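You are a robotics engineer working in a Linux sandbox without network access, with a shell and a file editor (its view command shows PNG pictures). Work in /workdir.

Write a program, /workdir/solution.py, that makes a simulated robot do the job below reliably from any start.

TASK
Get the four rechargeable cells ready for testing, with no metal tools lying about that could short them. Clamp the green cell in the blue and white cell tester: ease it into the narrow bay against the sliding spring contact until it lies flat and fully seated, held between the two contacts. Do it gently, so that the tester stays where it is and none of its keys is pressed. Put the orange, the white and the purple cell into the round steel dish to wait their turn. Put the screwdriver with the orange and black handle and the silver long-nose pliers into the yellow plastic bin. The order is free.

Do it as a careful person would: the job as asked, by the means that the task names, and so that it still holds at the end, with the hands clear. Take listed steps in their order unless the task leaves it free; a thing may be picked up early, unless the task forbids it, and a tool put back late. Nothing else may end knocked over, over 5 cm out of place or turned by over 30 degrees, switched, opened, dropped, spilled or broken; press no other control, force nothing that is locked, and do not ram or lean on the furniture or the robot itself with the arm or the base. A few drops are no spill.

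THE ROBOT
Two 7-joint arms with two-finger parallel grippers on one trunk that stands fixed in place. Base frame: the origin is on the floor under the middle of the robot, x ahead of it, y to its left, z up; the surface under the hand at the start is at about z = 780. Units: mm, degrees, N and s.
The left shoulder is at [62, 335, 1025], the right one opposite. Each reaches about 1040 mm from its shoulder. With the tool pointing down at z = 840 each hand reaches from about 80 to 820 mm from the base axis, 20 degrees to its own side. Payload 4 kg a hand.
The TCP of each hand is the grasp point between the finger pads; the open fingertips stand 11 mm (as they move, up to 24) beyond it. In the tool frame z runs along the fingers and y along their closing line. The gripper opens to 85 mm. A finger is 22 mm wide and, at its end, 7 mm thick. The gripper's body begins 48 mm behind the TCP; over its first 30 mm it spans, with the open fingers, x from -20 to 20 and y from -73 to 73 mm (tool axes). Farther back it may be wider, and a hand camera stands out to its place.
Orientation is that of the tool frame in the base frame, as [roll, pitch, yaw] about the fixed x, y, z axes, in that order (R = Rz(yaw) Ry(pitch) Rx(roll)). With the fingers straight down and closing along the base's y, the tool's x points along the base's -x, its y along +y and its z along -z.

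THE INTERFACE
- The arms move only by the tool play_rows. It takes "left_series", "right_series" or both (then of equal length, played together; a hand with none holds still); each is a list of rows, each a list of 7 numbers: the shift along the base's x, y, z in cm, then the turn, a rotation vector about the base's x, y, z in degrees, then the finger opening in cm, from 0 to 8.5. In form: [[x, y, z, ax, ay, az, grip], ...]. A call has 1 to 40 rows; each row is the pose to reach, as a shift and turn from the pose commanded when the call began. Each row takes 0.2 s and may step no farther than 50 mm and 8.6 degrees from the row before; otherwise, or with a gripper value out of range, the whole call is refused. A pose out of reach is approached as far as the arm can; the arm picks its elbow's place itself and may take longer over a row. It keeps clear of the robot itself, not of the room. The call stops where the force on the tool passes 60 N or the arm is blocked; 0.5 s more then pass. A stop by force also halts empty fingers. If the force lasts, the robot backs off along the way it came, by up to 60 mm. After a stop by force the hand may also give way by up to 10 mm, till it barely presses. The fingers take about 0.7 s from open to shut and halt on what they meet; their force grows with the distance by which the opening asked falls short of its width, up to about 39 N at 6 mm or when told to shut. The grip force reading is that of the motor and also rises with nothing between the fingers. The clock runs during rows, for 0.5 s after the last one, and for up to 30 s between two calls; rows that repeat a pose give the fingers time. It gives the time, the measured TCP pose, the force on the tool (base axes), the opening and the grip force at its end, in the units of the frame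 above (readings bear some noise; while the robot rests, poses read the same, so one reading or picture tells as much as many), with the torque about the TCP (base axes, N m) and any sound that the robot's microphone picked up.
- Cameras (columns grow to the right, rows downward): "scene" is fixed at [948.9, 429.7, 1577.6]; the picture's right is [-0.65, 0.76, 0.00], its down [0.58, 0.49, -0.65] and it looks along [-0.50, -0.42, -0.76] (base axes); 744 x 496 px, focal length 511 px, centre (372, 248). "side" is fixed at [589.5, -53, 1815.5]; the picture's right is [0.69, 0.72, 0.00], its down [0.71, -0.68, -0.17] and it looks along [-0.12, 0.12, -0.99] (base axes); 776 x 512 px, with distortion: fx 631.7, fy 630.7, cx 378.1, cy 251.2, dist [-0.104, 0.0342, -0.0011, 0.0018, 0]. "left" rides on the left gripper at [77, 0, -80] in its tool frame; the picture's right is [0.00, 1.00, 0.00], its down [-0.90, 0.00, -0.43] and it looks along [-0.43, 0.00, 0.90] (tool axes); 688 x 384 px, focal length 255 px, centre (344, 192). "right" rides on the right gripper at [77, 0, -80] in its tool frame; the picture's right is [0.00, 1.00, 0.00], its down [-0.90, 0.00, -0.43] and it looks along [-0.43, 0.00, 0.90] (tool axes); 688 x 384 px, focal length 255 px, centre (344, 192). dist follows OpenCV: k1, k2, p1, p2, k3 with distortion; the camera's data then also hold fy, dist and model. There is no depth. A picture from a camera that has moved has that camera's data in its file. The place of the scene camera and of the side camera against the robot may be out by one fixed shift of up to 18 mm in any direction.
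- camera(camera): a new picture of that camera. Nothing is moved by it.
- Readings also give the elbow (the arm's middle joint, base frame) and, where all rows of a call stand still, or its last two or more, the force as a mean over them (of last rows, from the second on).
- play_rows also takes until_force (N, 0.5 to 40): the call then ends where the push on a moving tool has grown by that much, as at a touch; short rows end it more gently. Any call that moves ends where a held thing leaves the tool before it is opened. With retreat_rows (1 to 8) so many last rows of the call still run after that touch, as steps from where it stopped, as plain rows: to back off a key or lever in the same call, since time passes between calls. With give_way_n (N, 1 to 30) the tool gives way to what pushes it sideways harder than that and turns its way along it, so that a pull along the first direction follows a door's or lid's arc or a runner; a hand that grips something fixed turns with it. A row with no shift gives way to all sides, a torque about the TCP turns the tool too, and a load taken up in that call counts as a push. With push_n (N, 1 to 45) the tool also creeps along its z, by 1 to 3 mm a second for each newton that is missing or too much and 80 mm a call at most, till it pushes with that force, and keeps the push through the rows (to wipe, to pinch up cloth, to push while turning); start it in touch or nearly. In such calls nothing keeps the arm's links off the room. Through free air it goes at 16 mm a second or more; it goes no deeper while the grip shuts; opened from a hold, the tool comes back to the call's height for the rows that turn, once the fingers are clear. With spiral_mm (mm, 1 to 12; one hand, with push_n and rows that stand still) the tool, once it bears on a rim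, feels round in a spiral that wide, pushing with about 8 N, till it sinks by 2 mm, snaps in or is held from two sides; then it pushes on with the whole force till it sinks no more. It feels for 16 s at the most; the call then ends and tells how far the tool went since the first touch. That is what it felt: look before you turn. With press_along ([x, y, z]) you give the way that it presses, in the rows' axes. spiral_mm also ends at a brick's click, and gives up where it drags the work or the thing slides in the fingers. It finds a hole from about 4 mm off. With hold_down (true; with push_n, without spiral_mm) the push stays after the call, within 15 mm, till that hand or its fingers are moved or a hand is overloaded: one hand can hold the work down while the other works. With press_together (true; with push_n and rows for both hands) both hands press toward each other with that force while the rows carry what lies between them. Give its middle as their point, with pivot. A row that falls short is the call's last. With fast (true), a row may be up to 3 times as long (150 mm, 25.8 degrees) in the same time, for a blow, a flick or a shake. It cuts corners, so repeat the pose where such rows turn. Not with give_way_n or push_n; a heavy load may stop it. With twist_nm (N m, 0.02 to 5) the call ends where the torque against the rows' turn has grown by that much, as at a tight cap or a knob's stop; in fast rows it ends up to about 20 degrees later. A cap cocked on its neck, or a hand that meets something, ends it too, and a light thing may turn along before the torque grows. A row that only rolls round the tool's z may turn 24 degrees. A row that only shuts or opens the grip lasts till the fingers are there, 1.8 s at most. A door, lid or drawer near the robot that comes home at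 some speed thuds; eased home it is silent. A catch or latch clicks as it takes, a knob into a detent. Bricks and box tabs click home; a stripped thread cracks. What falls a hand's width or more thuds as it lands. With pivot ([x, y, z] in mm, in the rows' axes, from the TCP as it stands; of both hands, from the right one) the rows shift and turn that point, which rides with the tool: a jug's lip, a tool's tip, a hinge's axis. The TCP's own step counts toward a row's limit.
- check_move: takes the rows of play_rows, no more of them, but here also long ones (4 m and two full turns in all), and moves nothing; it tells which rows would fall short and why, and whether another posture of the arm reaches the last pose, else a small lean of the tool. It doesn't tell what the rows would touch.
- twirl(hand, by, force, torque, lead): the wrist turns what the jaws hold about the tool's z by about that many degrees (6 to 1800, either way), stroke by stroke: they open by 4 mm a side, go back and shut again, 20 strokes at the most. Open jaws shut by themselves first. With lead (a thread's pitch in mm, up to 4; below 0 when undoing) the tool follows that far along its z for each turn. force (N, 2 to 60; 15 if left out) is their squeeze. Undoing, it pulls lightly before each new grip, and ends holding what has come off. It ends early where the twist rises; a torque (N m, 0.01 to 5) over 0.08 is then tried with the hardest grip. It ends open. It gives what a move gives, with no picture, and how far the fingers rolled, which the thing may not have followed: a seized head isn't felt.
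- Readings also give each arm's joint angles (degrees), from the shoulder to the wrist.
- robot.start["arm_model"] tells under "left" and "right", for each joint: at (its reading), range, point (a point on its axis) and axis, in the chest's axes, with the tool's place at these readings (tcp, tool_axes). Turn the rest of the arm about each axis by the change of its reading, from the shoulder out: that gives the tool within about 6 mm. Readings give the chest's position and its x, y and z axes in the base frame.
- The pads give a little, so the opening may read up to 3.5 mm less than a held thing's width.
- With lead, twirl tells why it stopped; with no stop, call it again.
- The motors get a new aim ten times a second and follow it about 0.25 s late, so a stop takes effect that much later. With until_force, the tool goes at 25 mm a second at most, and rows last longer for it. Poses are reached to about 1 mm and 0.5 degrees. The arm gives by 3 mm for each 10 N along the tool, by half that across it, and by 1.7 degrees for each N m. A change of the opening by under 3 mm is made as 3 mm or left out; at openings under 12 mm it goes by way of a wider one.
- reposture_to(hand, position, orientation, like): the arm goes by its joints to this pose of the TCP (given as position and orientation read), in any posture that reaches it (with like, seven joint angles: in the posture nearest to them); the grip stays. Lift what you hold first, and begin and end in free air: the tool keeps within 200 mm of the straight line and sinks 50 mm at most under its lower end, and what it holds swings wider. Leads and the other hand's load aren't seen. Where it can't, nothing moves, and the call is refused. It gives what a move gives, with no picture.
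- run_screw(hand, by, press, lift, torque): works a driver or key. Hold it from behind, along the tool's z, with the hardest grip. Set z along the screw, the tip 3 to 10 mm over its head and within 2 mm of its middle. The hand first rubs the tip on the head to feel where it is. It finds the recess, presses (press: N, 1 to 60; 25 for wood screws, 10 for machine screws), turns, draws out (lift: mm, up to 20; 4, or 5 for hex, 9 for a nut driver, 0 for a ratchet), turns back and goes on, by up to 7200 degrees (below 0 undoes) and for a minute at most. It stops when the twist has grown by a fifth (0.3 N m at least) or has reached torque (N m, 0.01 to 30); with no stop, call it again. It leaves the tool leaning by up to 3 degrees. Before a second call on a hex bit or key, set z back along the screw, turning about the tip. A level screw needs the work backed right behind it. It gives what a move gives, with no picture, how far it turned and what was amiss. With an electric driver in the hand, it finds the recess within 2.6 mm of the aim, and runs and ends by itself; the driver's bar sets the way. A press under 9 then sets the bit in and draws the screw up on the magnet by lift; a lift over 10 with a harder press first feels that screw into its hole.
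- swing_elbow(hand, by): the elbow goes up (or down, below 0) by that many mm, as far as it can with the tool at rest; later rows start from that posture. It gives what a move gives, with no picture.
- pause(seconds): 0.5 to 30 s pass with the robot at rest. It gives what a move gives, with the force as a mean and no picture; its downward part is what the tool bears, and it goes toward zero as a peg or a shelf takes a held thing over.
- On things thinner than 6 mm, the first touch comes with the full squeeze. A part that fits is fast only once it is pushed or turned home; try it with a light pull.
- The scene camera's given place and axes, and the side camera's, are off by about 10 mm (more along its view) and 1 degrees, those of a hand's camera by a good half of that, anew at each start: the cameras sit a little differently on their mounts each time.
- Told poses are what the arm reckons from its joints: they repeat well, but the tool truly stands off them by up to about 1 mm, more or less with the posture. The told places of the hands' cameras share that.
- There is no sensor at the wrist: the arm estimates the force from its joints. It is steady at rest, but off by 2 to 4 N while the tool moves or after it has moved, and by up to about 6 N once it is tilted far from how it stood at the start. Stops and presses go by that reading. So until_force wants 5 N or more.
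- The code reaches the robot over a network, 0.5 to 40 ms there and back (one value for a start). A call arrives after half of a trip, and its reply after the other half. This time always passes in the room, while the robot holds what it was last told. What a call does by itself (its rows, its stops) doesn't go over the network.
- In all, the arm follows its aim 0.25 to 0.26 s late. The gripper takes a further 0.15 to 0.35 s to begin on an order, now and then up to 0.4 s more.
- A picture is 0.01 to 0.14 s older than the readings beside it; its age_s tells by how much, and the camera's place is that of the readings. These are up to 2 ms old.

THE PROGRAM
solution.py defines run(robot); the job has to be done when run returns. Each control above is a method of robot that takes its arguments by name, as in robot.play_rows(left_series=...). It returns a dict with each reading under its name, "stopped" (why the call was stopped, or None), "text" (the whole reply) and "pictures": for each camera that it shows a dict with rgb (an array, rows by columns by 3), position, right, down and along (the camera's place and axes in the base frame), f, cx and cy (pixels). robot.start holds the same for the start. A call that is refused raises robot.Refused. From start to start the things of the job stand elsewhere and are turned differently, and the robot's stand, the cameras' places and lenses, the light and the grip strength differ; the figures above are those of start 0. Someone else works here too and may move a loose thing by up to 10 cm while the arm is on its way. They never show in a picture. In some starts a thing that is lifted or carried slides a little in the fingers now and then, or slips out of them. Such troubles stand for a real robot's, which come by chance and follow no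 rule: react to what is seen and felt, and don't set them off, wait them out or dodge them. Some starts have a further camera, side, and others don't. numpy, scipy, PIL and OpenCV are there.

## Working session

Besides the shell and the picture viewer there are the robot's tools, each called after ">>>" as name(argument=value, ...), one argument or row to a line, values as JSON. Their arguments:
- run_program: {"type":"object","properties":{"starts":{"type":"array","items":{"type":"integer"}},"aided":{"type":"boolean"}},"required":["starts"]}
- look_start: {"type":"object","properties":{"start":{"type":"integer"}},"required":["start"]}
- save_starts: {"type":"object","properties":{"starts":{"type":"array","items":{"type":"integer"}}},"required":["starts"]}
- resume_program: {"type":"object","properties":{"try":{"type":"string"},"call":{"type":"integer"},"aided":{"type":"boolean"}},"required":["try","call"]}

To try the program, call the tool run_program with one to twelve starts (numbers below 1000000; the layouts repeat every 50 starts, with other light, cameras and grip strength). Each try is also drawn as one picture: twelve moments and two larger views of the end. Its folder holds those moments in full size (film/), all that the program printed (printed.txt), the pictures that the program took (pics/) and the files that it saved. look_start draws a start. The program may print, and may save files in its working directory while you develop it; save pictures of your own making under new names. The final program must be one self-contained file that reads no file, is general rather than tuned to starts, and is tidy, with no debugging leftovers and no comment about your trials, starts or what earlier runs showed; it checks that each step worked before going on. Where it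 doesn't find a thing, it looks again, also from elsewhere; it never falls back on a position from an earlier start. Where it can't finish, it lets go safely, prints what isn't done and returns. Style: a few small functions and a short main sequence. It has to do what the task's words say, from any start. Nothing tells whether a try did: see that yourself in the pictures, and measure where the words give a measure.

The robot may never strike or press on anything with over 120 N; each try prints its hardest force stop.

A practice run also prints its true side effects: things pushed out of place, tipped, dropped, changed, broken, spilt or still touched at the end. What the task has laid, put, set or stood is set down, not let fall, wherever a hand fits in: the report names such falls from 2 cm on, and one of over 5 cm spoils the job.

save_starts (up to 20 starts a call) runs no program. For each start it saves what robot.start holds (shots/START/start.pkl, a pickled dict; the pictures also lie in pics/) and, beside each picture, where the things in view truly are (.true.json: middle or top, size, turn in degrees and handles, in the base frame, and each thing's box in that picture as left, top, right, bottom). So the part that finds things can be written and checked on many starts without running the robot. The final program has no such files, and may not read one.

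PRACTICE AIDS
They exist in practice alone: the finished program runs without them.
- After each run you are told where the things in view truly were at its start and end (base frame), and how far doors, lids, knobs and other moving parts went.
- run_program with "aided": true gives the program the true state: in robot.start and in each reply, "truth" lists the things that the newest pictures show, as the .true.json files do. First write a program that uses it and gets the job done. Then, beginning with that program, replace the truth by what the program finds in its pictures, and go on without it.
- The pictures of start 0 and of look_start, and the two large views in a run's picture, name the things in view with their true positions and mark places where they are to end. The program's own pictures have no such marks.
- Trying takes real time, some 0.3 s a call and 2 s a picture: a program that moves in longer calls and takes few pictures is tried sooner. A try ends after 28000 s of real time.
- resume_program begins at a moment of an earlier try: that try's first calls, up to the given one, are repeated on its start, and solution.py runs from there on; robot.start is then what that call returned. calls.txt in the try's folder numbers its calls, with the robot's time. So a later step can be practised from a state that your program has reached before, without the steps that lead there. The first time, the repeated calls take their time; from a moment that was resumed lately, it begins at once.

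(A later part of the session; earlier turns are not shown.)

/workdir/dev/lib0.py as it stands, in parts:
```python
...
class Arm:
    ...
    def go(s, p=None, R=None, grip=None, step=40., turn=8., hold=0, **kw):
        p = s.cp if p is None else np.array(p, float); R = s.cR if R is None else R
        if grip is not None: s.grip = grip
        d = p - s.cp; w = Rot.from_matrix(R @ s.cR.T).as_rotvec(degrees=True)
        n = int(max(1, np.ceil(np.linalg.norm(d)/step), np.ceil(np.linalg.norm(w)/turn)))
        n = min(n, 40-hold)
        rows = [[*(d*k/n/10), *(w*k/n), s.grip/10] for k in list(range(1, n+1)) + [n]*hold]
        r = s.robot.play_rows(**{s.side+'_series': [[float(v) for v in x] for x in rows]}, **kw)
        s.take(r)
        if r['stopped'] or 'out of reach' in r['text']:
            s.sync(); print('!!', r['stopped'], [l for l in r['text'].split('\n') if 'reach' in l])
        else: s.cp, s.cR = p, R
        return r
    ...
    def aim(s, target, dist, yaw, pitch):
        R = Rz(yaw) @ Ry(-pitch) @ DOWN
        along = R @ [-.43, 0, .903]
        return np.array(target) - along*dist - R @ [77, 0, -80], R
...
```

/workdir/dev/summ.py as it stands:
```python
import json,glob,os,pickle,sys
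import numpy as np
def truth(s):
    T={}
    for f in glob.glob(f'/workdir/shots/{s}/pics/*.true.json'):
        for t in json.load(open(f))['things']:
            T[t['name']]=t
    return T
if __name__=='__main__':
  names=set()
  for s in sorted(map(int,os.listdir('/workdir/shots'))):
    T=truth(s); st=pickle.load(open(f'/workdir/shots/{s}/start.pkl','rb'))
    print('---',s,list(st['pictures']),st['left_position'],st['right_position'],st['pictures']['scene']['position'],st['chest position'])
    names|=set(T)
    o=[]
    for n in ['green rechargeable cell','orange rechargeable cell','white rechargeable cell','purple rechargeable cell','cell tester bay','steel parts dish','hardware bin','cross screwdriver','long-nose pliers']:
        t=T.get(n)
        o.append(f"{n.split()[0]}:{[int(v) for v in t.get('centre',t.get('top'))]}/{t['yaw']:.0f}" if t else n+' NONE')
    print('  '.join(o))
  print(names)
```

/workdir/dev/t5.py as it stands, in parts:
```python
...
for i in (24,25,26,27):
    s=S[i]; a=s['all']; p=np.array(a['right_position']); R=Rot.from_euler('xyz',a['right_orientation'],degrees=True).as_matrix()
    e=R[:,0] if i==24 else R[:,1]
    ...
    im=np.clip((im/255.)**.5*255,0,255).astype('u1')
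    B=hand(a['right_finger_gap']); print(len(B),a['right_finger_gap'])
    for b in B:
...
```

View /workdir/start0/pics/000_scene.png

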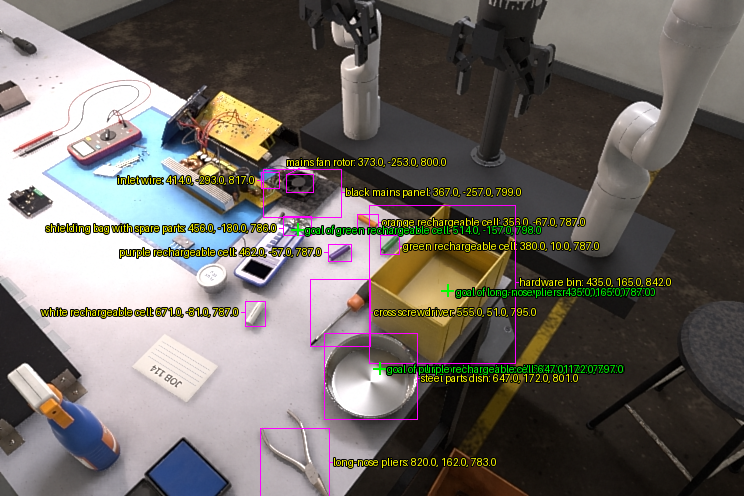

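View /workdir/view/a.jpg

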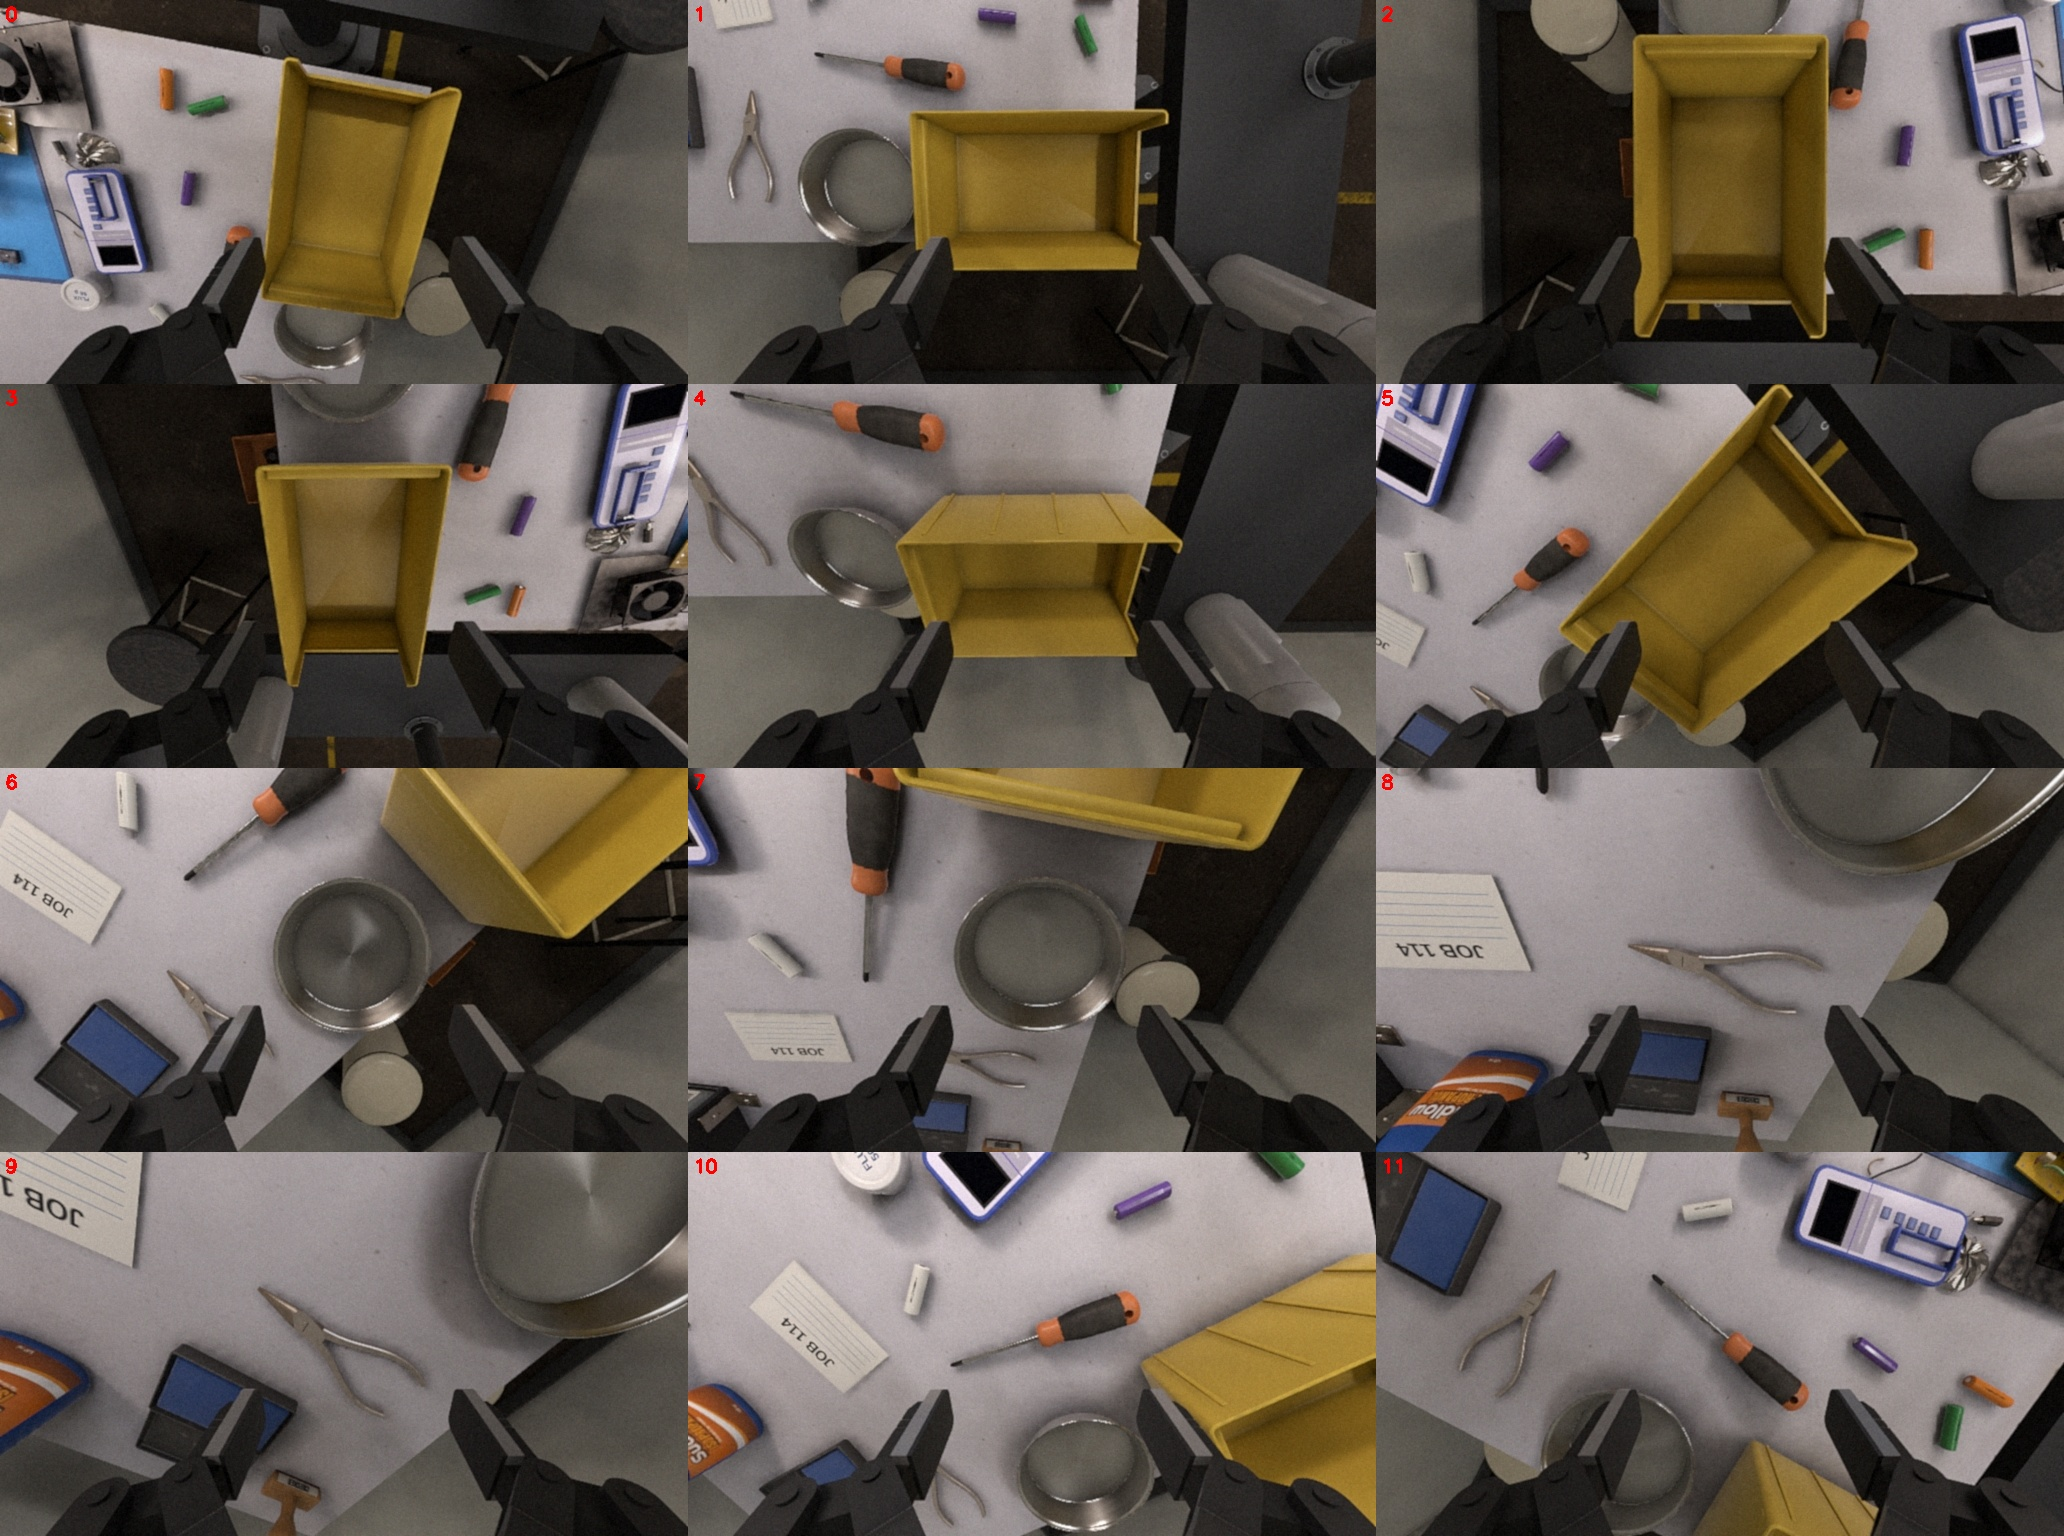

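```bash
cd /workdir; df -h . | tail -1; ls runs/009_start8 runs/009_start8/pics | head -30; cat runs/009_start8/pics/*004*.json | head -c 900; echo; du -sh runs/*; tail -5 runs/007_start8/calls.txt | cut -c1-250
```

```text
/dev/vda        252G  1.8G   80G   3% /
runs/009_start8:
calls.txt
film
film.png
pics
printed.txt
shots.pkl
solution.py

runs/009_start8/pics:
067_right.json
067_right.png
070_right.json
070_right.png
072_right.json
072_right.png
074_right.json
074_right.png
084_right.json
084_right.png
087_right.json
087_right.png
089_right.json
089_right.png
099_right.json
099_right.png
101_right.json
101_right.png
104_right.json
104_right.png

15M	runs/003_start0
6.8M	runs/004_start8
42M	runs/005_start8
16M	runs/006_start8
39M	runs/007_start8
30M	runs/008_start8
16M	runs/009_start8
60 60.6 s camera
61 60.6 s camera
62 61.9 s play_rows
63 62.0 s camera
64 62.0 s cameracat: 'runs/009_start8/pics/*004*.json': No such file or directory
```

```bash
mkdir -p /workdir/src; cd /workdir; cat > src/a_head.py <<'EOF'
"""Clamp the green cell in the tester, lay the other cells in the dish and the tools in the bin.

Things are found in the hand cameras' pictures by fitting their outlines. Poses are 4 x 4
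matrices in the base frame; lengths are in mm and angles in degrees.
"""
from itertools import product

import cv2
import numpy as np
from scipy.optimize import least_squares
from scipy.spatial.transform import Rotation

BENCH = 780.0      # height of the bench top
TRAVEL = 990.0     # at this height the hand and its load clear everything on the bench
REACH = 724.0      # greatest distance from shoulder to wrist
HAND = 310.0       # from the wrist to the TCP
TOUCH = 9.0        # force in N that ends a guarded move
ATTEMPTS = 5


class Trouble(Exception):
    """A step did not work."""


# ---------------------------------------------------------------- geometry

def frame(x=0.0, y=0.0, z=0.0, yaw=0.0, pitch=0.0, roll=0.0):
    """The pose with this shift and turn; a stack of poses if given arrays."""
    values = np.stack(np.broadcast_arrays(x, y, z, roll, pitch, yaw), -1).astype(float)
    pose = np.zeros(values.shape[:-1] + (4, 4))
    pose[..., :3, :3] = Rotation.from_euler('xyz', values[..., 3:], degrees=True).as_matrix()
    pose[..., :3, 3] = values[..., :3]
    pose[..., 3, 3] = 1
    return pose


DOWN = frame(pitch=180)
inverse = np.linalg.inv


def carry(pose, points):
    """Points of a pose's own frame in the frame outside it."""
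    return np.asarray(points, float) @ np.swapaxes(pose[..., :3, :3], -1, -2) + pose[..., None, :3, 3]


def heading(pose):
    return np.degrees(np.arctan2(pose[..., 1, 0], pose[..., 0, 0]))


def apart(a, b):
    """Distance between two poses, seen from above."""
    return np.hypot(a[..., 0, 3] - b[..., 0, 3], a[..., 1, 3] - b[..., 1, 3])


def grid(*axes):
    """All combinations of the values on the axes, as one array for each axis."""
    return np.array(list(product(*axes)), float).T


def beads(rods):
    """Balls (x, y, z, radius) strung along rods (start, end, radius)."""
    return np.vstack([np.linspace((*a, r), (*b, r), 2 + int(np.linalg.norm(np.subtract(a, b)) / r))
                      for a, b, r in rods])


def fingertip(gap):
    """How far the fingertips stand beyond the TCP."""
    return np.sqrt(57.5 ** 2 - (gap / 2 - 5.5) ** 2) - 33


def hand_balls(gap):
    """The gripper and its camera as balls in the tool frame."""
    y, z = gap / 2, fingertip(gap)
    crank = np.arccos((y - 5.5) / 57.5) - 0.99
    knuckle = (0, 30.6 + 31.7 * np.cos(crank), -84 + 31.7 * np.sin(crank))
    joint = (0, y + 25.5, z - 51)
    rods = [((x, y + 3.5, z - 3.5), (x, y + 3.5, z - 12), 3.5) for x in (-7.5, 0, 7.5)]
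    rods += [((x, y + 6.5, z - 13), (x, y + 8, z - 42), 6.5) for x in (-5, 5)]
    rods += [((x, y + 8, z - 44), (x, 13, -78), 7) for x in (-13, 13)]
    rods += [((0, y + 8, z - 42), joint, 7), (joint, knuckle, 6.5), (knuckle, (0, 30, -84), 6.5),
             ((0, 15, -85), (0, 15, -110), 24), ((0, 0, -140), (0, 0, -300), 40),
             ((82, 5, -100), (40, 5, -135), 18), ((-44, 5, -98), (-44, 5, -120), 15),
             ((60, 0, -165), (60, 25, -165), 24)]
    half = beads(rods)
    return np.vstack([half, half * [1, -1, 1, 1]])


def clearance(poses, balls, things):
    """For each pose, the room between its balls and the things, also on the way down to it."""
    points = carry(poses, balls[:, :3])
    room = np.full(len(poses), 99.0)
    for thing in things:
        for a, b, radius, top in thing.shape.walls:
            start, end = carry(thing.pose, [(*a, top), (*b, top)])
            along, offset = (end - start)[:2], points[..., :2] - start[:2]
            share = np.clip(offset @ along / (along @ along), 0, 1)
            beside = np.linalg.norm(offset - share[..., None] * along, axis=-1) - radius
            over = np.maximum(points[..., 2] - start[2], 0)
            distance = np.where(over > 0, np.hypot(np.maximum(beside, 0), over), beside)
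            room = np.minimum(room, (distance - balls[:, 3]).min(-1))
    return room

EOF
cat > src/b_things.py <<'EOF'

# ---------------------------------------------------------------- the things

class Cell:
    """Frames of shapes lie on the support, with x along the thing."""
    walls = [((-20, 0), (20, 0), 7, 14)]
    body = beads([((-20, 0, 7), (20, 0, 7), 7)])
    axis, width, bite, grips, round = 7, 14, 4, (0,), True


class Screwdriver:
    walls = [((-31, 0), (25, 0), 17, 31), ((25, 0), (48, 0), 13, 28), ((60, 0), (156, 0), 3, 18)]
    body = beads([((-31, 0, 15), (20, 0, 15), 16), ((30, 0, 15), (47, 0, 15), 13),
                  ((62, 0, 15), (155, 0, 15), 3.5)])
    axis, width, bite, grips, round = 15, 31, 10, (0, 10), True


class Pliers:
    spine = [(42, 0), (0, 0), (-20, 0), (-50, 19), (-77, 28), (-106, 24)]
    walls = [((a[0], a[1] * side), (b[0], b[1] * side), radius, 7)
             for a, b, radius in zip(spine, spine[1:], (4, 9, 6, 4, 3)) for side in (1, -1)]
    body = beads([((*a, 3.5), (*b, 3.5), radius) for a, b, radius, _ in walls])
    axis, width, bite, grips, round = 3.5, 17, 2.5, (-3,), False


class Bin:
    """The low front is at -x."""
    walls = [((-116, 73.5 * side), (116, 73.5 * side), 1.5, 125) for side in (1, -1)]
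    walls += [((-114, 72 * side), (-114, 64 * side), 3, 125) for side in (1, -1)]
    walls += [((111.5, -70), (111.5, 70), 6, 125), ((-114, -70), (-114, 70), 3, 66)]
    floor, room = 3.5, (112, 70)


class Dish:
    ring = [(71 * np.cos(a), 71 * np.sin(a)) for a in np.linspace(0, 2 * np.pi, 17)]
    walls = [(a, b, 4, 42) for a, b in zip(ring, ring[1:])]
    floor, room = 2, (50, 50)


class Tester:
    """The frame lies under the middle of the bay, with x from the spring to the fixed contact."""
    walls = [((-26, y), (109, y), 12, 25) for y in (-35, -10, 15.5)]
    floor = 18


class Thing:
    def __init__(self, name, shape, colour, home=None):
        self.name, self.shape, self.colour, self.home = name, shape, colour, home
        self.pose = None

EOF
cat > src/d_arm.py <<'EOF'

# ---------------------------------------------------------------- the arms

class Arm:
    def __init__(self, robot, side):
        self.robot, self.side = robot, side
        self.sign = 1 if side == 'left' else -1
        self.shoulder = frame(62, 335 * self.sign, 1025)
        self.mount = frame(77, 0, -80, yaw=90, roll=-25.4)
        self.other, self.parked = None, False
        self.load = self.in_hand = None
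        self.read(robot.start)
        self.aim, self.grip = self.pose, 85.0

    def read(self, reply):
        self.pose = frame(*reply[self.side + '_position'], *reply[self.side + '_orientation'][::-1])
        self.gap = reply[self.side + '_finger_gap']

    def wrist(self, pose):
        """The wrist's place as seen from the shoulder."""
        return pose[..., :3, 3] - HAND * pose[..., :3, 2] - self.shoulder[:3, 3]

    def posture(self, pose):
        """Shoulder and wrist angles of the elbow-up posture for a pose."""
        wrist = self.wrist(pose)
        bearing = np.degrees(np.arctan2(wrist[..., 1], wrist[..., 0]))
        return -self.sign * bearing, self.sign * (bearing - heading(pose @ DOWN)) % 360 - 180

    def strain(self, poses):
        """A cost for poses that are out of reach or twist the wrist near its end."""
        beyond = np.linalg.norm(self.wrist(poses), axis=-1) > REACH
        return 100 * beyond + np.maximum(abs(self.posture(poses)[1]) - 120, 0) / 15

    def above(self, pose, rise=None):
        """The pose raised, by default to the travel height, and drawn in to stay in reach."""
        raised = frame(z=max(TRAVEL - pose[2, 3], 0) if rise is None else rise) @ pose
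        wrist = self.wrist(raised)
        share = np.sqrt(REACH ** 2 - wrist[2] ** 2) / np.hypot(*wrist[:2])
        return frame(*wrist[:2] * min(share - 1, 0)) @ raised

    def move(self, goal, grip=None, step=40.0, settle=0, **guard):
        """Go straight to a pose; tell whether the hand got there."""
        self.grip = self.grip if grip is None else min(grip, 85.0)
        shift = goal[:3, 3] - self.aim[:3, 3]
        turn = Rotation.from_matrix(goal[:3, :3] @ self.aim[:3, :3].T).as_rotvec(degrees=True)
        count = min(1 + int(max(np.linalg.norm(shift) / step, np.linalg.norm(turn) / 7)), 36)
        shares = [k / count for k in range(1, count + 1)] + [1] * settle
        rows = [np.r_[shift * s / 10, turn * s, self.grip / 10].tolist() for s in shares]
        reply = self.robot.play_rows(**{self.side + '_series': rows}, **guard)
        self.read(reply)
        arrived = not reply['stopped'] and 'out of reach' not in reply['text']
        self.aim = goal if arrived else self.pose
        return arrived

    def set_grip(self, grip):
        self.move(self.aim, grip, settle=3)

    def lower(self, goal):
        """Go down gently, stopping at a touch; tell how far the hand is from the goal."""
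        self.move(goal, step=10, until_force=TOUCH)
        return np.linalg.norm(self.pose[:3, 3] - goal[:3, 3])

    def rise(self):
        if self.aim[2, 3] < TRAVEL - 5:
            self.move(self.above(self.aim, 30), step=15)
            self.move(self.above(self.aim))

    def swing(self, goal):
        """Rise, then go through free air to a pose, in the elbow-up posture."""
        self.rise()
        shoulder, wrist = self.posture(goal)
        reply = self.robot.reposture_to(
            hand=self.side, position=goal[:3, 3].tolist(),
            orientation=Rotation.from_matrix(goal[:3, :3]).as_euler('xyz', degrees=True).tolist(),
            like=[float(shoulder), 30, 0, 80, 0, 70, float(np.clip(wrist, -155, 155))])
        self.read(reply)
        self.aim = self.pose if reply['stopped'] else goal
        if reply['stopped']:
            raise Trouble(f"the arm was stopped ({reply['stopped']})")

    def park(self):
        if not self.parked:
            self.swing(frame(250, 450 * self.sign, 1150, yaw=180 + 30 * self.sign) @ DOWN)
            self.parked = True

    def travel(self, goal):
        self.other.park()
        self.parked = False
        self.swing(goal)

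    def look(self):
        picture = self.robot.camera(camera=self.side)['pictures'][self.side]
        return View(picture, self)

    def overlook(self, x, y, height, turn=0):
        """A view from straight above a place on the bench."""
        outward = np.degrees(np.arctan2(y - self.shoulder[1, 3], x - self.shoulder[0, 3]))
        tool = frame(yaw=outward + 180 + turn, pitch=15) @ DOWN
        camera = (tool @ self.mount)[:3, 3]
        self.travel(self.above(frame(*[x, y, BENCH + height] - camera) @ tool, 0))
        return self.look()

    def holds(self):
        return self.load is not None and abs(self.gap - self.load.shape.width) < 6

    def check_hold(self):
        if not self.holds():
            raise Trouble('it is not in the fingers')

EOF
cat > src/e_plan.py <<'EOF'

# ---------------------------------------------------------------- planning

def opening(shape):
    return shape.width + 16


def lowest(poses, gaps):
    """Height of the hand's lowest point as the fingers go through these gaps."""
    balls = np.vstack([hand_balls(gap) for gap in gaps])
    return (carry(poses, balls[:, :3])[..., 2] - balls[:, 3]).min(-1)


def grasps(arm, thing, things):
    """Tool poses in the thing's frame that would grip it, with their merits."""
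    shape = thing.shape
    leans = np.array([0, 3, 5, 7, 9, 12, 15, 20, 25, 32, 40])
    leans = np.union1d(leans, -leans)
    along, flip, pitch, roll = grid(shape.grips, (0, 180), leans, leans[abs(leans) < 30])
    tools = frame(along, 0, shape.axis, flip, pitch, roll) @ DOWN
    tools = tools @ frame(z=shape.bite - fingertip(shape.width))
    lost = np.maximum(1.2 - lowest(tools, (shape.width, opening(shape))), 0) / -tools[:, 2, 2]
    tools = tools @ frame(z=-lost)
    others = [other for other in things if other is not thing and other.pose is not None]
    room = clearance(thing.pose @ tools, hand_balls(opening(shape)), others)
    merit = (np.minimum(room, 8) + 2 * np.minimum(room - 2, 0) - 6 * (lost / shape.bite) ** 2
             - abs(pitch) / 12 - abs(roll) / 10 - abs(along) / 20 - arm.strain(thing.pose @ tools))
    return tools, merit


def placing(arm, thing, grasp, things):
    """The best pose for the thing in its home, given the tool's pose in the thing's frame."""
    shape, home = thing.shape, thing.home
    length, breadth = home.shape.room
    x, y, yaw = grid(np.arange(-0.7, 0.71, 0.07) * length, np.arange(-0.6, 0.61, 0.075) * breadth,
                     range(0, 360, 10))
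    places = home.pose @ frame(x, y, home.shape.floor, yaw)
    others = [other for other in things if other is not thing and other.pose is not None
              and apart(other.pose, home.pose) < 130]
    free = clearance(places, shape.body[::3], others)
    keep = np.argsort(-np.minimum(free, 8), kind='stable')[:max((free > 4).sum(), 300)]
    keep = keep[::1 + len(keep) // 500]
    level = np.degrees(np.arcsin(grasp[2, 1])) * np.sign(grasp[1, 1])
    rolls = np.arange(-18, 19, 6) - level if shape.round else [0]
    index, roll = grid(keep, rolls)
    places = places[index.astype(int)]
    tools = places @ frame(z=shape.axis, roll=roll) @ frame(z=-shape.axis) @ grasp
    gap = shape.width + 8
    room = np.minimum(clearance(tools, hand_balls(gap), others), clearance(places, shape.body, others))
    hover = np.maximum(places[:, 2, 3] + 0.5 - lowest(tools, (shape.width, gap)), 0)
    merit = np.minimum(room, 8) - hover - abs(tools[:, 2, 1]) * 3 - arm.strain(tools)
    best = np.argmax(merit)
    return places[best], frame(z=hover[best] + 0.5) @ tools[best], merit[best]

EOF
cat > dev/tr.py <<'EOF'
import numpy as np
NAMES={'green cell':'green rechargeable cell','orange cell':'orange rechargeable cell','white cell':'white rechargeable cell','purple cell':'purple rechargeable cell',
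 'tester':'cell tester bay','dish':'steel parts dish','bin':'hardware bin','screwdriver':'cross screwdriver','pliers':'long-nose pliers'}
def true_xyzyaw(name,T):
    t=T.get(NAMES[name])
    if t is None: return None
    c=np.array(t.get('centre',t.get('top')),float); yaw=t['yaw']
    d=lambda a:np.array([np.cos(np.radians(a)),np.sin(np.radians(a)),0])
    z=t['foot_top_z'][0] if 'foot_top_z' in t else 780.
    if name=='screwdriver': c=c-58*d(yaw)
    elif name=='pliers': c=c+28.2*d(yaw+90)+20.3*d(yaw+180); yaw+=102.4
    elif name=='tester': yaw+=89.5
    else: yaw+=90
    return c[0],c[1],z,yaw
EOF
cat > dev/p1.py <<'EOF'
import sys,time; sys.path.insert(0,'dev')
import pickle
from summ import truth
from tr import *
exec(''.join(open(f'src/{f}.py').read() for f in ('a_head','b_things','d_arm','e_plan')))
class Rb: pass
for s in map(int,sys.argv[1:]):
    rb=Rb(); rb.start=pickle.load(open(f'shots/{s}/start.pkl','rb')); T=truth(s)
    L,R=Arm(rb,'left'),Arm(rb,'right')
    bin_,dish,tester=Thing('bin',Bin,0),Thing('dish',Dish,0),Thing('tester',Tester,0)
    job=[Thing('pliers',Pliers,0,bin_),Thing('screwdriver',Screwdriver,0,bin_)]+[Thing(c+' cell',Cell,0,dish) for c in ('white','purple','orange')]+[Thing('green cell',Cell,0,tester)]
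    things=job+[bin_,dish,tester]
    for t in things: t.pose=frame(*true_xyzyaw(t.name,T))
    print('--',s)
    for t in job:
        res=[]; t0=time.time()
        for arm in (L,R):
            tools,m=grasps(arm,t,things); i=m.argmax()
            if m[i]<-50: continue
            if t.home is tester:
                if arm is R: res.append((m[i],arm,tools[i],m[i],t.pose,t.pose@tools[i],0))
                continue
            pl,tool,pm=placing(arm,t,tools[i],things); res.append((m[i]+pm,arm,tools[i],m[i],pl,tool,pm))
        _,arm,g,m,pl,tool,pm=max(res,key=lambda r:r[0])
        e=Rotation.from_matrix((g@DOWN)[:3,:3]).as_euler('xyz',degrees=True); q=inverse(t.home.pose)@pl
        room=clearance((t.pose@g)[None],hand_balls(opening(t.shape)),[o for o in things if o is not t])[0]
        print(f"{t.name:12s}{arm.side:6s} m{m:6.1f} room {room:5.1f} r/p {e[0]:4.0f}{e[1]:4.0f} x{g[0,3]:4.0f}| pm{pm:6.1f} at {q[0,3]:4.0f}{q[1,3]:4.0f} {heading(q):4.0f} roll {np.degrees(np.arcsin(tool[2,1])):4.0f}  {time.time()-t0:.1f}s")
        t.pose=pl
EOF
python3 dev/p1.py 0 6 21 28 29
```

```text
-- 0
pliers      left   m   1.4 room  38.7 r/p   -9   0 x  -3| pm   7.5 at  -55  21  150 roll   -9  1.1s
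screwdriver right  m   0.7 room   5.7 r/p  -25   0 x  10| pm   1.6 at   55  31  170 roll   18  2.5s
white cell  left   m   7.5 room  37.8 r/p    5  -0 x  -0| pm   8.0 at  -28  -7  160 roll   -0  2.1s
purple cell left   m   8.0 room  47.9 r/p    0  -0 x   0| pm   8.0 at   -7  30  120 roll    0  2.0s
orange cell left   m   8.0 room  58.6 r/p    0  -0 x  -0| pm   7.7 at   28 -19 -140 roll    6  1.9s
green cell  right  m   8.0 room  13.9 r/p    0  -0 x   0| pm   0.0 at  -98 190  -12 roll    0  0.5s
-- 6
pliers      left   m   5.9 room  99.0 r/p    3  -3 x  -4| pm   7.8 at  -55  -0  160 roll    3  0.8s
screwdriver left   m   8.0 room   9.5 r/p    0  -0 x   0| pm  -0.5 at   47  31  170 roll   18  2.3s
white cell  left   m   8.0 room  53.3 r/p    0  -0 x   0| pm   8.0 at  -28 -11   40 roll    0  2.1s
purple cell left   m   8.0 room  17.3 r/p    0  -0 x   0| pm   8.0 at   14 -26   90 roll    0  2.0s
orange cell left   m   8.0 room  32.9 r/p    0  -0 x   0| pm   6.8 at   14  30  140 roll    6  1.8s
green cell  right  m   7.2 room   9.9 r/p    0   9 x   3| pm   0.0 at  -91 142 -142 roll    0  0.5s
-- 21
pliers      left   m   4.5 room  28.6 r/p   -5   3 x  -2| pm   5.5 at   24 -11  -30 roll   -5  0.9s
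screwdriver left   m   8.0 room  20.5 r/p    0  -0 x   0| pm  -0.4 at   55  10  160 roll   12  3.1s
white cell  left   m   7.4 room  48.4 r/p    0   7 x  -2| pm   8.0 at  -31  -8 -130 roll    0  2.0s
purple cell left   m   8.0 room  40.5 r/p    0  -0 x   0| pm   8.0 at    0 -30  100 roll    0  2.0s
orange cell left   m   8.0 room  53.6 r/p    0  -0 x  -0| pm   8.0 at   25  15   -0 roll    0  2.0s
green cell  right  m   5.5 room   7.4 r/p  -12   0 x   0| pm   0.0 at  -98 190  -12 roll  -12  0.5s
-- 28
pliers      left   m  -5.1 room  13.3 r/p  -12   0 x  -3| pm   6.3 at  -55  31  140 roll  -12  0.6s
screwdriver right  m   8.0 room  22.6 r/p    0  -0 x   0| pm  -1.1 at   55  16  160 roll   12  2.1s
white cell  right  m   8.0 room  27.1 r/p    0  -0 x  -0| pm   7.7 at  -28   7  160 roll   -6  1.7s
purple cell left   m   8.0 room  40.1 r/p    0  -0 x   0| pm   8.0 at   24  19    0 roll    0  1.7s
orange cell left   m   8.0 room  57.9 r/p    0  -0 x   0| pm   8.0 at   14 -26  -90 roll    0  1.7s
green cell  right  m   8.0 room  12.3 r/p    0  -0 x  -0| pm   0.0 at -114 175   98 roll    0  0.5s
-- 29
pliers      left   m   1.7 room  66.2 r/p    0  15 x   3| pm   5.8 at    8   5  -10 roll    0  0.7s
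screwdriver right  m   8.0 room  31.1 r/p    0  -0 x  -0| pm  -1.5 at   55 -31  160 roll   18  2.0s
white cell  right  m   8.0 room  53.3 r/p    0  -0 x   0| pm   8.0 at  -14  26  -60 roll    0  1.8s
purple cell left   m   8.0 room  44.6 r/p    0  -0 x   0| pm   8.0 at   -3 -26  130 roll    0  2.0s
orange cell left   m   8.0 room  18.6 r/p    0  -0 x  -0| pm   8.0 at   32  -4   10 roll    0  1.8s
green cell  right  m   8.0 room  55.3 r/p    0  -0 x   0| pm   0.0 at -121 158  -12 roll    0  0.5s
```

```bash
cd /workdir; python3 - <<'EOF'
import re
p='src/b_things.py'; s=open(p).read()
s=s.replace("axis, width, bite, grips, round = 7, 14, 4, (0,), True","grips = [(0, 0, 0, 14)]\n    axis, bite, round = 7, 4, True")
s=s.replace("axis, width, bite, grips, round = 15, 31, 10, (0, 10), True","grips = [(0, 0, 0, 31), (10, 0, 0, 30)]\n    axis, bite, round = 15, 10, True")
s=s.replace("axis, width, bite, grips, round = 3.5, 17, 2.5, (-3,), False","grips = [(-3, 0, 0, 17), (-57, 23, -22, 7), (-57, -23, 22, 7)]\n    axis, bite, round = 3.5, 2.5, False")
open(p,'w').write(s)
p='src/d_arm.py'; s=open(p).read()
s=s.replace("self.load = self.in_hand = None","self.load = self.grasp = None")
s=s.replace("abs(self.gap - self.load.shape.width) < 6","max(self.grasp.width - 6, 1.5) < self.gap < self.grasp.width + 5")
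open(p,'w').write(s)
p='src/a_head.py'; s=open(p).read()
s=s.replace("from itertools import product","from collections import namedtuple\nfrom itertools import product")
s=s.replace("ATTEMPTS = 5","SPREAD = 16.0      # by this much the fingers open wider than what they grip\nATTEMPTS = 5")
open(p,'w').write(s)
EOF
cat > src/e_plan.py <<'EOF'

# ---------------------------------------------------------------- planning

Grasp = namedtuple('Grasp', 'merit tool width')    # tool: the tool's pose in the thing's frame
Placing = namedtuple('Placing', 'merit thing tool')


def lowest(poses, gaps):
    """Height of the hand's lowest point as the fingers go through these gaps."""
    balls = np.vstack([hand_balls(gap) for gap in gaps])
    return (carry(poses, balls[:, :3])[..., 2] - balls[:, 3]).min(-1)


def neighbours(thing, things, around, radius):
    return [other for other in things
            if other is not thing and other.pose is not None and apart(other.pose, around) < radius]


def plan_grasp(arm, thing, things):
    """The best grip: deep, upright, in reach and clear of the other things."""
    shape, options = thing.shape, []
    leans = np.array([0, 3, 5, 7, 9, 12, 15, 20, 25, 32, 40])
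    leans = np.union1d(leans, -leans)
    flip, pitch, roll = grid((0, 180), leans, leans[abs(leans) < 30])
    for x, y, yaw, width in shape.grips:
        tools = frame(x, y, shape.axis, yaw + flip, pitch, roll) @ DOWN
        tools = tools @ frame(z=shape.bite - fingertip(width))
        lost = np.maximum(1.2 - lowest(tools, (width, width + SPREAD)), 0) / -tools[:, 2, 2]
        tools = tools @ frame(z=-lost)
        room = clearance(thing.pose @ tools, hand_balls(width + SPREAD),
                         neighbours(thing, things, thing.pose, 400))
        merit = (np.minimum(room, 8) + 2 * np.minimum(room - 2, 0) - 6 * (lost / shape.bite) ** 2
                 - abs(pitch) / 12 - abs(roll) / 10 - np.hypot(x, y) / 20 - arm.strain(thing.pose @ tools))
        options.append(Grasp(merit.max(), tools[merit.argmax()], width))
    return max(options, key=lambda grasp: grasp.merit)


def plan_placing(arm, thing, grasp, things):
    """The best place in the thing's home: clear of the walls, and beside what lies there."""
    shape, home = thing.shape, thing.home
    contents = [other for other in neighbours(thing, things, home.pose, 115) if other.home is home]
    length, breadth = home.shape.room
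    x, y, yaw = grid(np.linspace(-length, length, 21), np.linspace(-breadth, breadth, 17), range(0, 360, 10))
    places = home.pose @ frame(x, y, home.shape.floor, yaw)
    places = places[clearance(places, shape.body[::2], [home]) > 5]
    places = places[::1 + len(places) // 700]
    outward = apart(places @ frame(*shape.body[:, :3].mean(0)), home.pose)
    worth = np.minimum(clearance(places, shape.body, contents), 8) / 4 + outward / 30

    level = np.degrees(np.arcsin(grasp.tool[2, 1])) * np.sign(grasp.tool[1, 1])
    index, roll = grid(range(len(places)), np.arange(-18, 19, 6) - level if shape.round else [0])
    places, worth = places[index.astype(int)], worth[index.astype(int)]
    tools = places @ frame(z=shape.axis, roll=roll) @ frame(z=-shape.axis) @ grasp.tool
    gap = grasp.width + SPREAD / 2
    hand = hand_balls(gap)
    room = np.minimum(clearance(tools, hand, [home]), clearance(places, shape.body, [home]))
    drop = np.maximum(places[:, 2, 3] + 0.5 - lowest(tools, (grasp.width, gap)), 0)
    merit = (np.minimum(room, 8) + np.minimum(clearance(tools, hand, contents), 8) / 4 + worth
             - drop - 3 * abs(tools[:, 2, 1]) - arm.strain(tools))
    best = merit.argmax()
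    return Placing(merit[best], places[best], frame(z=drop[best] + 0.5) @ tools[best])

EOF
sed -i 's/floor, room = 3.5, (112, 70)/floor, room = 3.5, (80, 40)/; s/floor, room = 2, (50, 50)/floor, room = 2, (40, 40)/' src/b_things.py
cat > dev/p1.py <<'EOF'
import sys,time; sys.path.insert(0,'dev')
import pickle
from summ import truth
from tr import *
exec(''.join(open(f'src/{f}.py').read() for f in ('a_head','b_things','d_arm','e_plan')))
class Rb: pass
for s in map(int,sys.argv[1:]):
    rb=Rb(); rb.start=pickle.load(open(f'shots/{s}/start.pkl','rb')); T=truth(s)
    L,R=Arm(rb,'left'),Arm(rb,'right')
    bin_,dish,tester=Thing('bin',Bin,0),Thing('dish',Dish,0),Thing('tester',Tester,0)
    job=[Thing('pliers',Pliers,0,bin_),Thing('screwdriver',Screwdriver,0,bin_)]+[Thing(c+' cell',Cell,0,dish) for c in ('white','purple','orange')]+[Thing('green cell',Cell,0,tester)]
    things=job+[bin_,dish,tester]
    for t in things: t.pose=frame(*true_xyzyaw(t.name,T))
    for t in job[:2]:
        res=[]; t0=time.time()
        for arm in (L,R):
            g=plan_grasp(arm,t,things)
            if g.merit<-50: continue
            pl=plan_placing(arm,t,g,things); res.append((g.merit+pl.merit,arm,g,pl))
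        _,arm,G,P=max(res,key=lambda r:r[0]); g=G.tool
        e=Rotation.from_matrix((g@DOWN)[:3,:3]).as_euler('xyz',degrees=True); q=inverse(t.home.pose)@P.thing
        room=clearance((t.pose@g)[None],hand_balls(G.width+16),[o for o in things if o is not t])[0]
        r2=clearance(P.tool[None],hand_balls(G.width+8),[bin_])[0]; r3=clearance(P.thing[None],t.shape.body,[job[0]])[0]
        print(f"{s:2d} {t.name[:5]:6s}{arm.side:6s} m{G.merit:6.1f} room {room:5.1f} r/p {e[0]:4.0f}{e[1]:4.0f} x{g[0,3]:4.0f}| pm{P.merit:6.1f} at {q[0,3]:4.0f}{q[1,3]:4.0f} {heading(q):4.0f} roll {np.degrees(np.arcsin(P.tool[2,1])):4.0f} wall {r2:4.1f} {r3:4.1f} {time.time()-t0:.1f}s")
        t.pose=P.thing
EOF
python3 dev/p1.py 0 1 2 3 5 6 7 13 14 21 22 24 28 29 33
```

```text
 0 plier left   m   3.0 room  17.8 r/p   -5  -0 x -56| pm  11.7 at  -56  25  180 roll   -5 wall  6.9 99.0 1.6s
 0 screw left   m   1.2 room   6.1 r/p  -25   0 x  10| pm  10.9 at  -56 -30   20 roll   18 wall 11.2  3.8 1.7s
 1 plier left   m   7.8 room  12.0 r/p    0  -0 x  -3| pm  12.2 at    8   0   20 roll    0 wall  9.0 99.0 1.5s
 1 screw left   m   6.5 room   8.4 r/p    0 -12 x  13| pm   8.8 at   48  10 -160 roll    0 wall  8.3 -8.0 1.7s
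 2 plier left   m   7.8 room  14.3 r/p    0  -0 x  -3| pm  12.9 at    8   0   20 roll    0 wall  9.0 99.0 1.6s
 2 screw left   m   8.0 room   9.4 r/p    0  -0 x   0| pm   9.3 at  -56   0  -20 roll    0 wall  8.6 -8.0 1.6s
 3 plier left   m   6.9 room  41.5 r/p   -3  -0 x  -3| pm  12.6 at  -56   5  160 roll   -3 wall  9.5 99.0 1.4s
 3 screw right  m   8.0 room  13.4 r/p    0  -0 x  -0| pm   8.8 at  -56   0  -20 roll    0 wall  8.6 -8.0 1.7s
 5 plier left   m   7.3 room  48.3 r/p    0   3 x  -4| pm  12.7 at    8  -5  -20 roll   -0 wall  7.7 99.0 1.6s
 5 screw left   m   8.0 room  37.8 r/p    0  -0 x  -0| pm   8.5 at  -56   0   20 roll    0 wall  8.6 -8.0 1.9s
 6 plier left   m   5.9 room  99.0 r/p    3  -3 x  -4| pm  12.4 at   48   0  -20 roll    3 wall  8.2 99.0 1.4s
 6 screw left   m   8.0 room   9.5 r/p    0  -0 x   0| pm   8.8 at  -56   0  -20 roll    0 wall  8.6 -7.2 1.8s
 7 plier left   m   4.3 room  81.2 r/p    0   3 x -58| pm  13.0 at  -16  30  170 roll   -0 wall  9.1 99.0 1.3s
 7 screw left   m   8.0 room  20.7 r/p    0  -0 x  -0| pm  12.6 at  -56   0  -20 roll    0 wall  8.6 15.9 1.7s
13 plier left   m   3.9 room   5.9 r/p    0  -7 x  -0| pm   9.6 at  -56   5 -160 roll   -0 wall  7.9 99.0 1.3s
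13 screw left   m   8.0 room  11.8 r/p    0  -0 x  -0| pm   8.0 at  -56   0   20 roll    0 wall  8.6 -8.0 1.7s
14 plier left   m   2.3 room  44.1 r/p    0   9 x -60| pm  13.4 at    8  30    0 roll    0 wall 10.3 99.0 1.3s
14 screw right  m   8.0 room  47.3 r/p    0  -0 x   0| pm   9.5 at  -40 -20   30 roll   12 wall  8.6  4.5 1.8s
21 plier left   m   4.5 room  28.6 r/p   -5   3 x  -2| pm  12.7 at    8  -5  -20 roll   -5 wall  8.1 99.0 1.8s
21 screw right  m   8.0 room  20.5 r/p    0  -0 x   0| pm   8.4 at  -56   0  -20 roll    0 wall  8.6 -8.0 1.7s
22 plier left   m   4.3 room  38.2 r/p    0   3 x -58| pm  13.1 at    8  30   20 roll    0 wall  8.4 99.0 1.4s
22 screw left   m   7.5 room  10.0 r/p    0  -0 x  10| pm  12.1 at   48  -5 -160 roll   -6 wall  8.9 13.1 1.8s
24 plier left   m   4.9 room  85.1 r/p    0  -0 x -57| pm  13.0 at  -16  30  170 roll    0 wall  9.3 99.0 1.7s
24 screw left   m   8.0 room  13.5 r/p    0  -0 x  -0| pm  12.6 at  -56   0  -20 roll    0 wall  8.6 15.9 2.1s
28 plier left   m  -5.1 room  13.3 r/p  -12   0 x  -3| pm  12.1 at  -56  20  160 roll  -12 wall 10.9 99.0 1.8s
28 screw left   m   8.0 room  22.6 r/p    0  -0 x   0| pm   8.4 at  -56  20  -30 roll  -12 wall  8.6 -8.0 2.0s
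29 plier left   m   1.7 room  66.2 r/p    0  15 x   3| pm  11.1 at    8   5  -10 roll    0 wall  6.1 99.0 1.6s
29 screw left   m   8.0 room  31.1 r/p    0  -0 x  -0| pm   8.6 at  -56   0   20 roll    0 wall  8.6 -8.0 2.1s
33 plier left   m   3.1 room  58.7 r/p    0   7 x -60| pm  13.3 at  -56 -40 -170 roll    0 wall 11.1 99.0 1.6s
33 screw left   m   8.0 room  11.6 r/p    0  -0 x  -0| pm  12.1 at  -56  -0   20 roll    0 wall  8.6 10.0 1.9s
```

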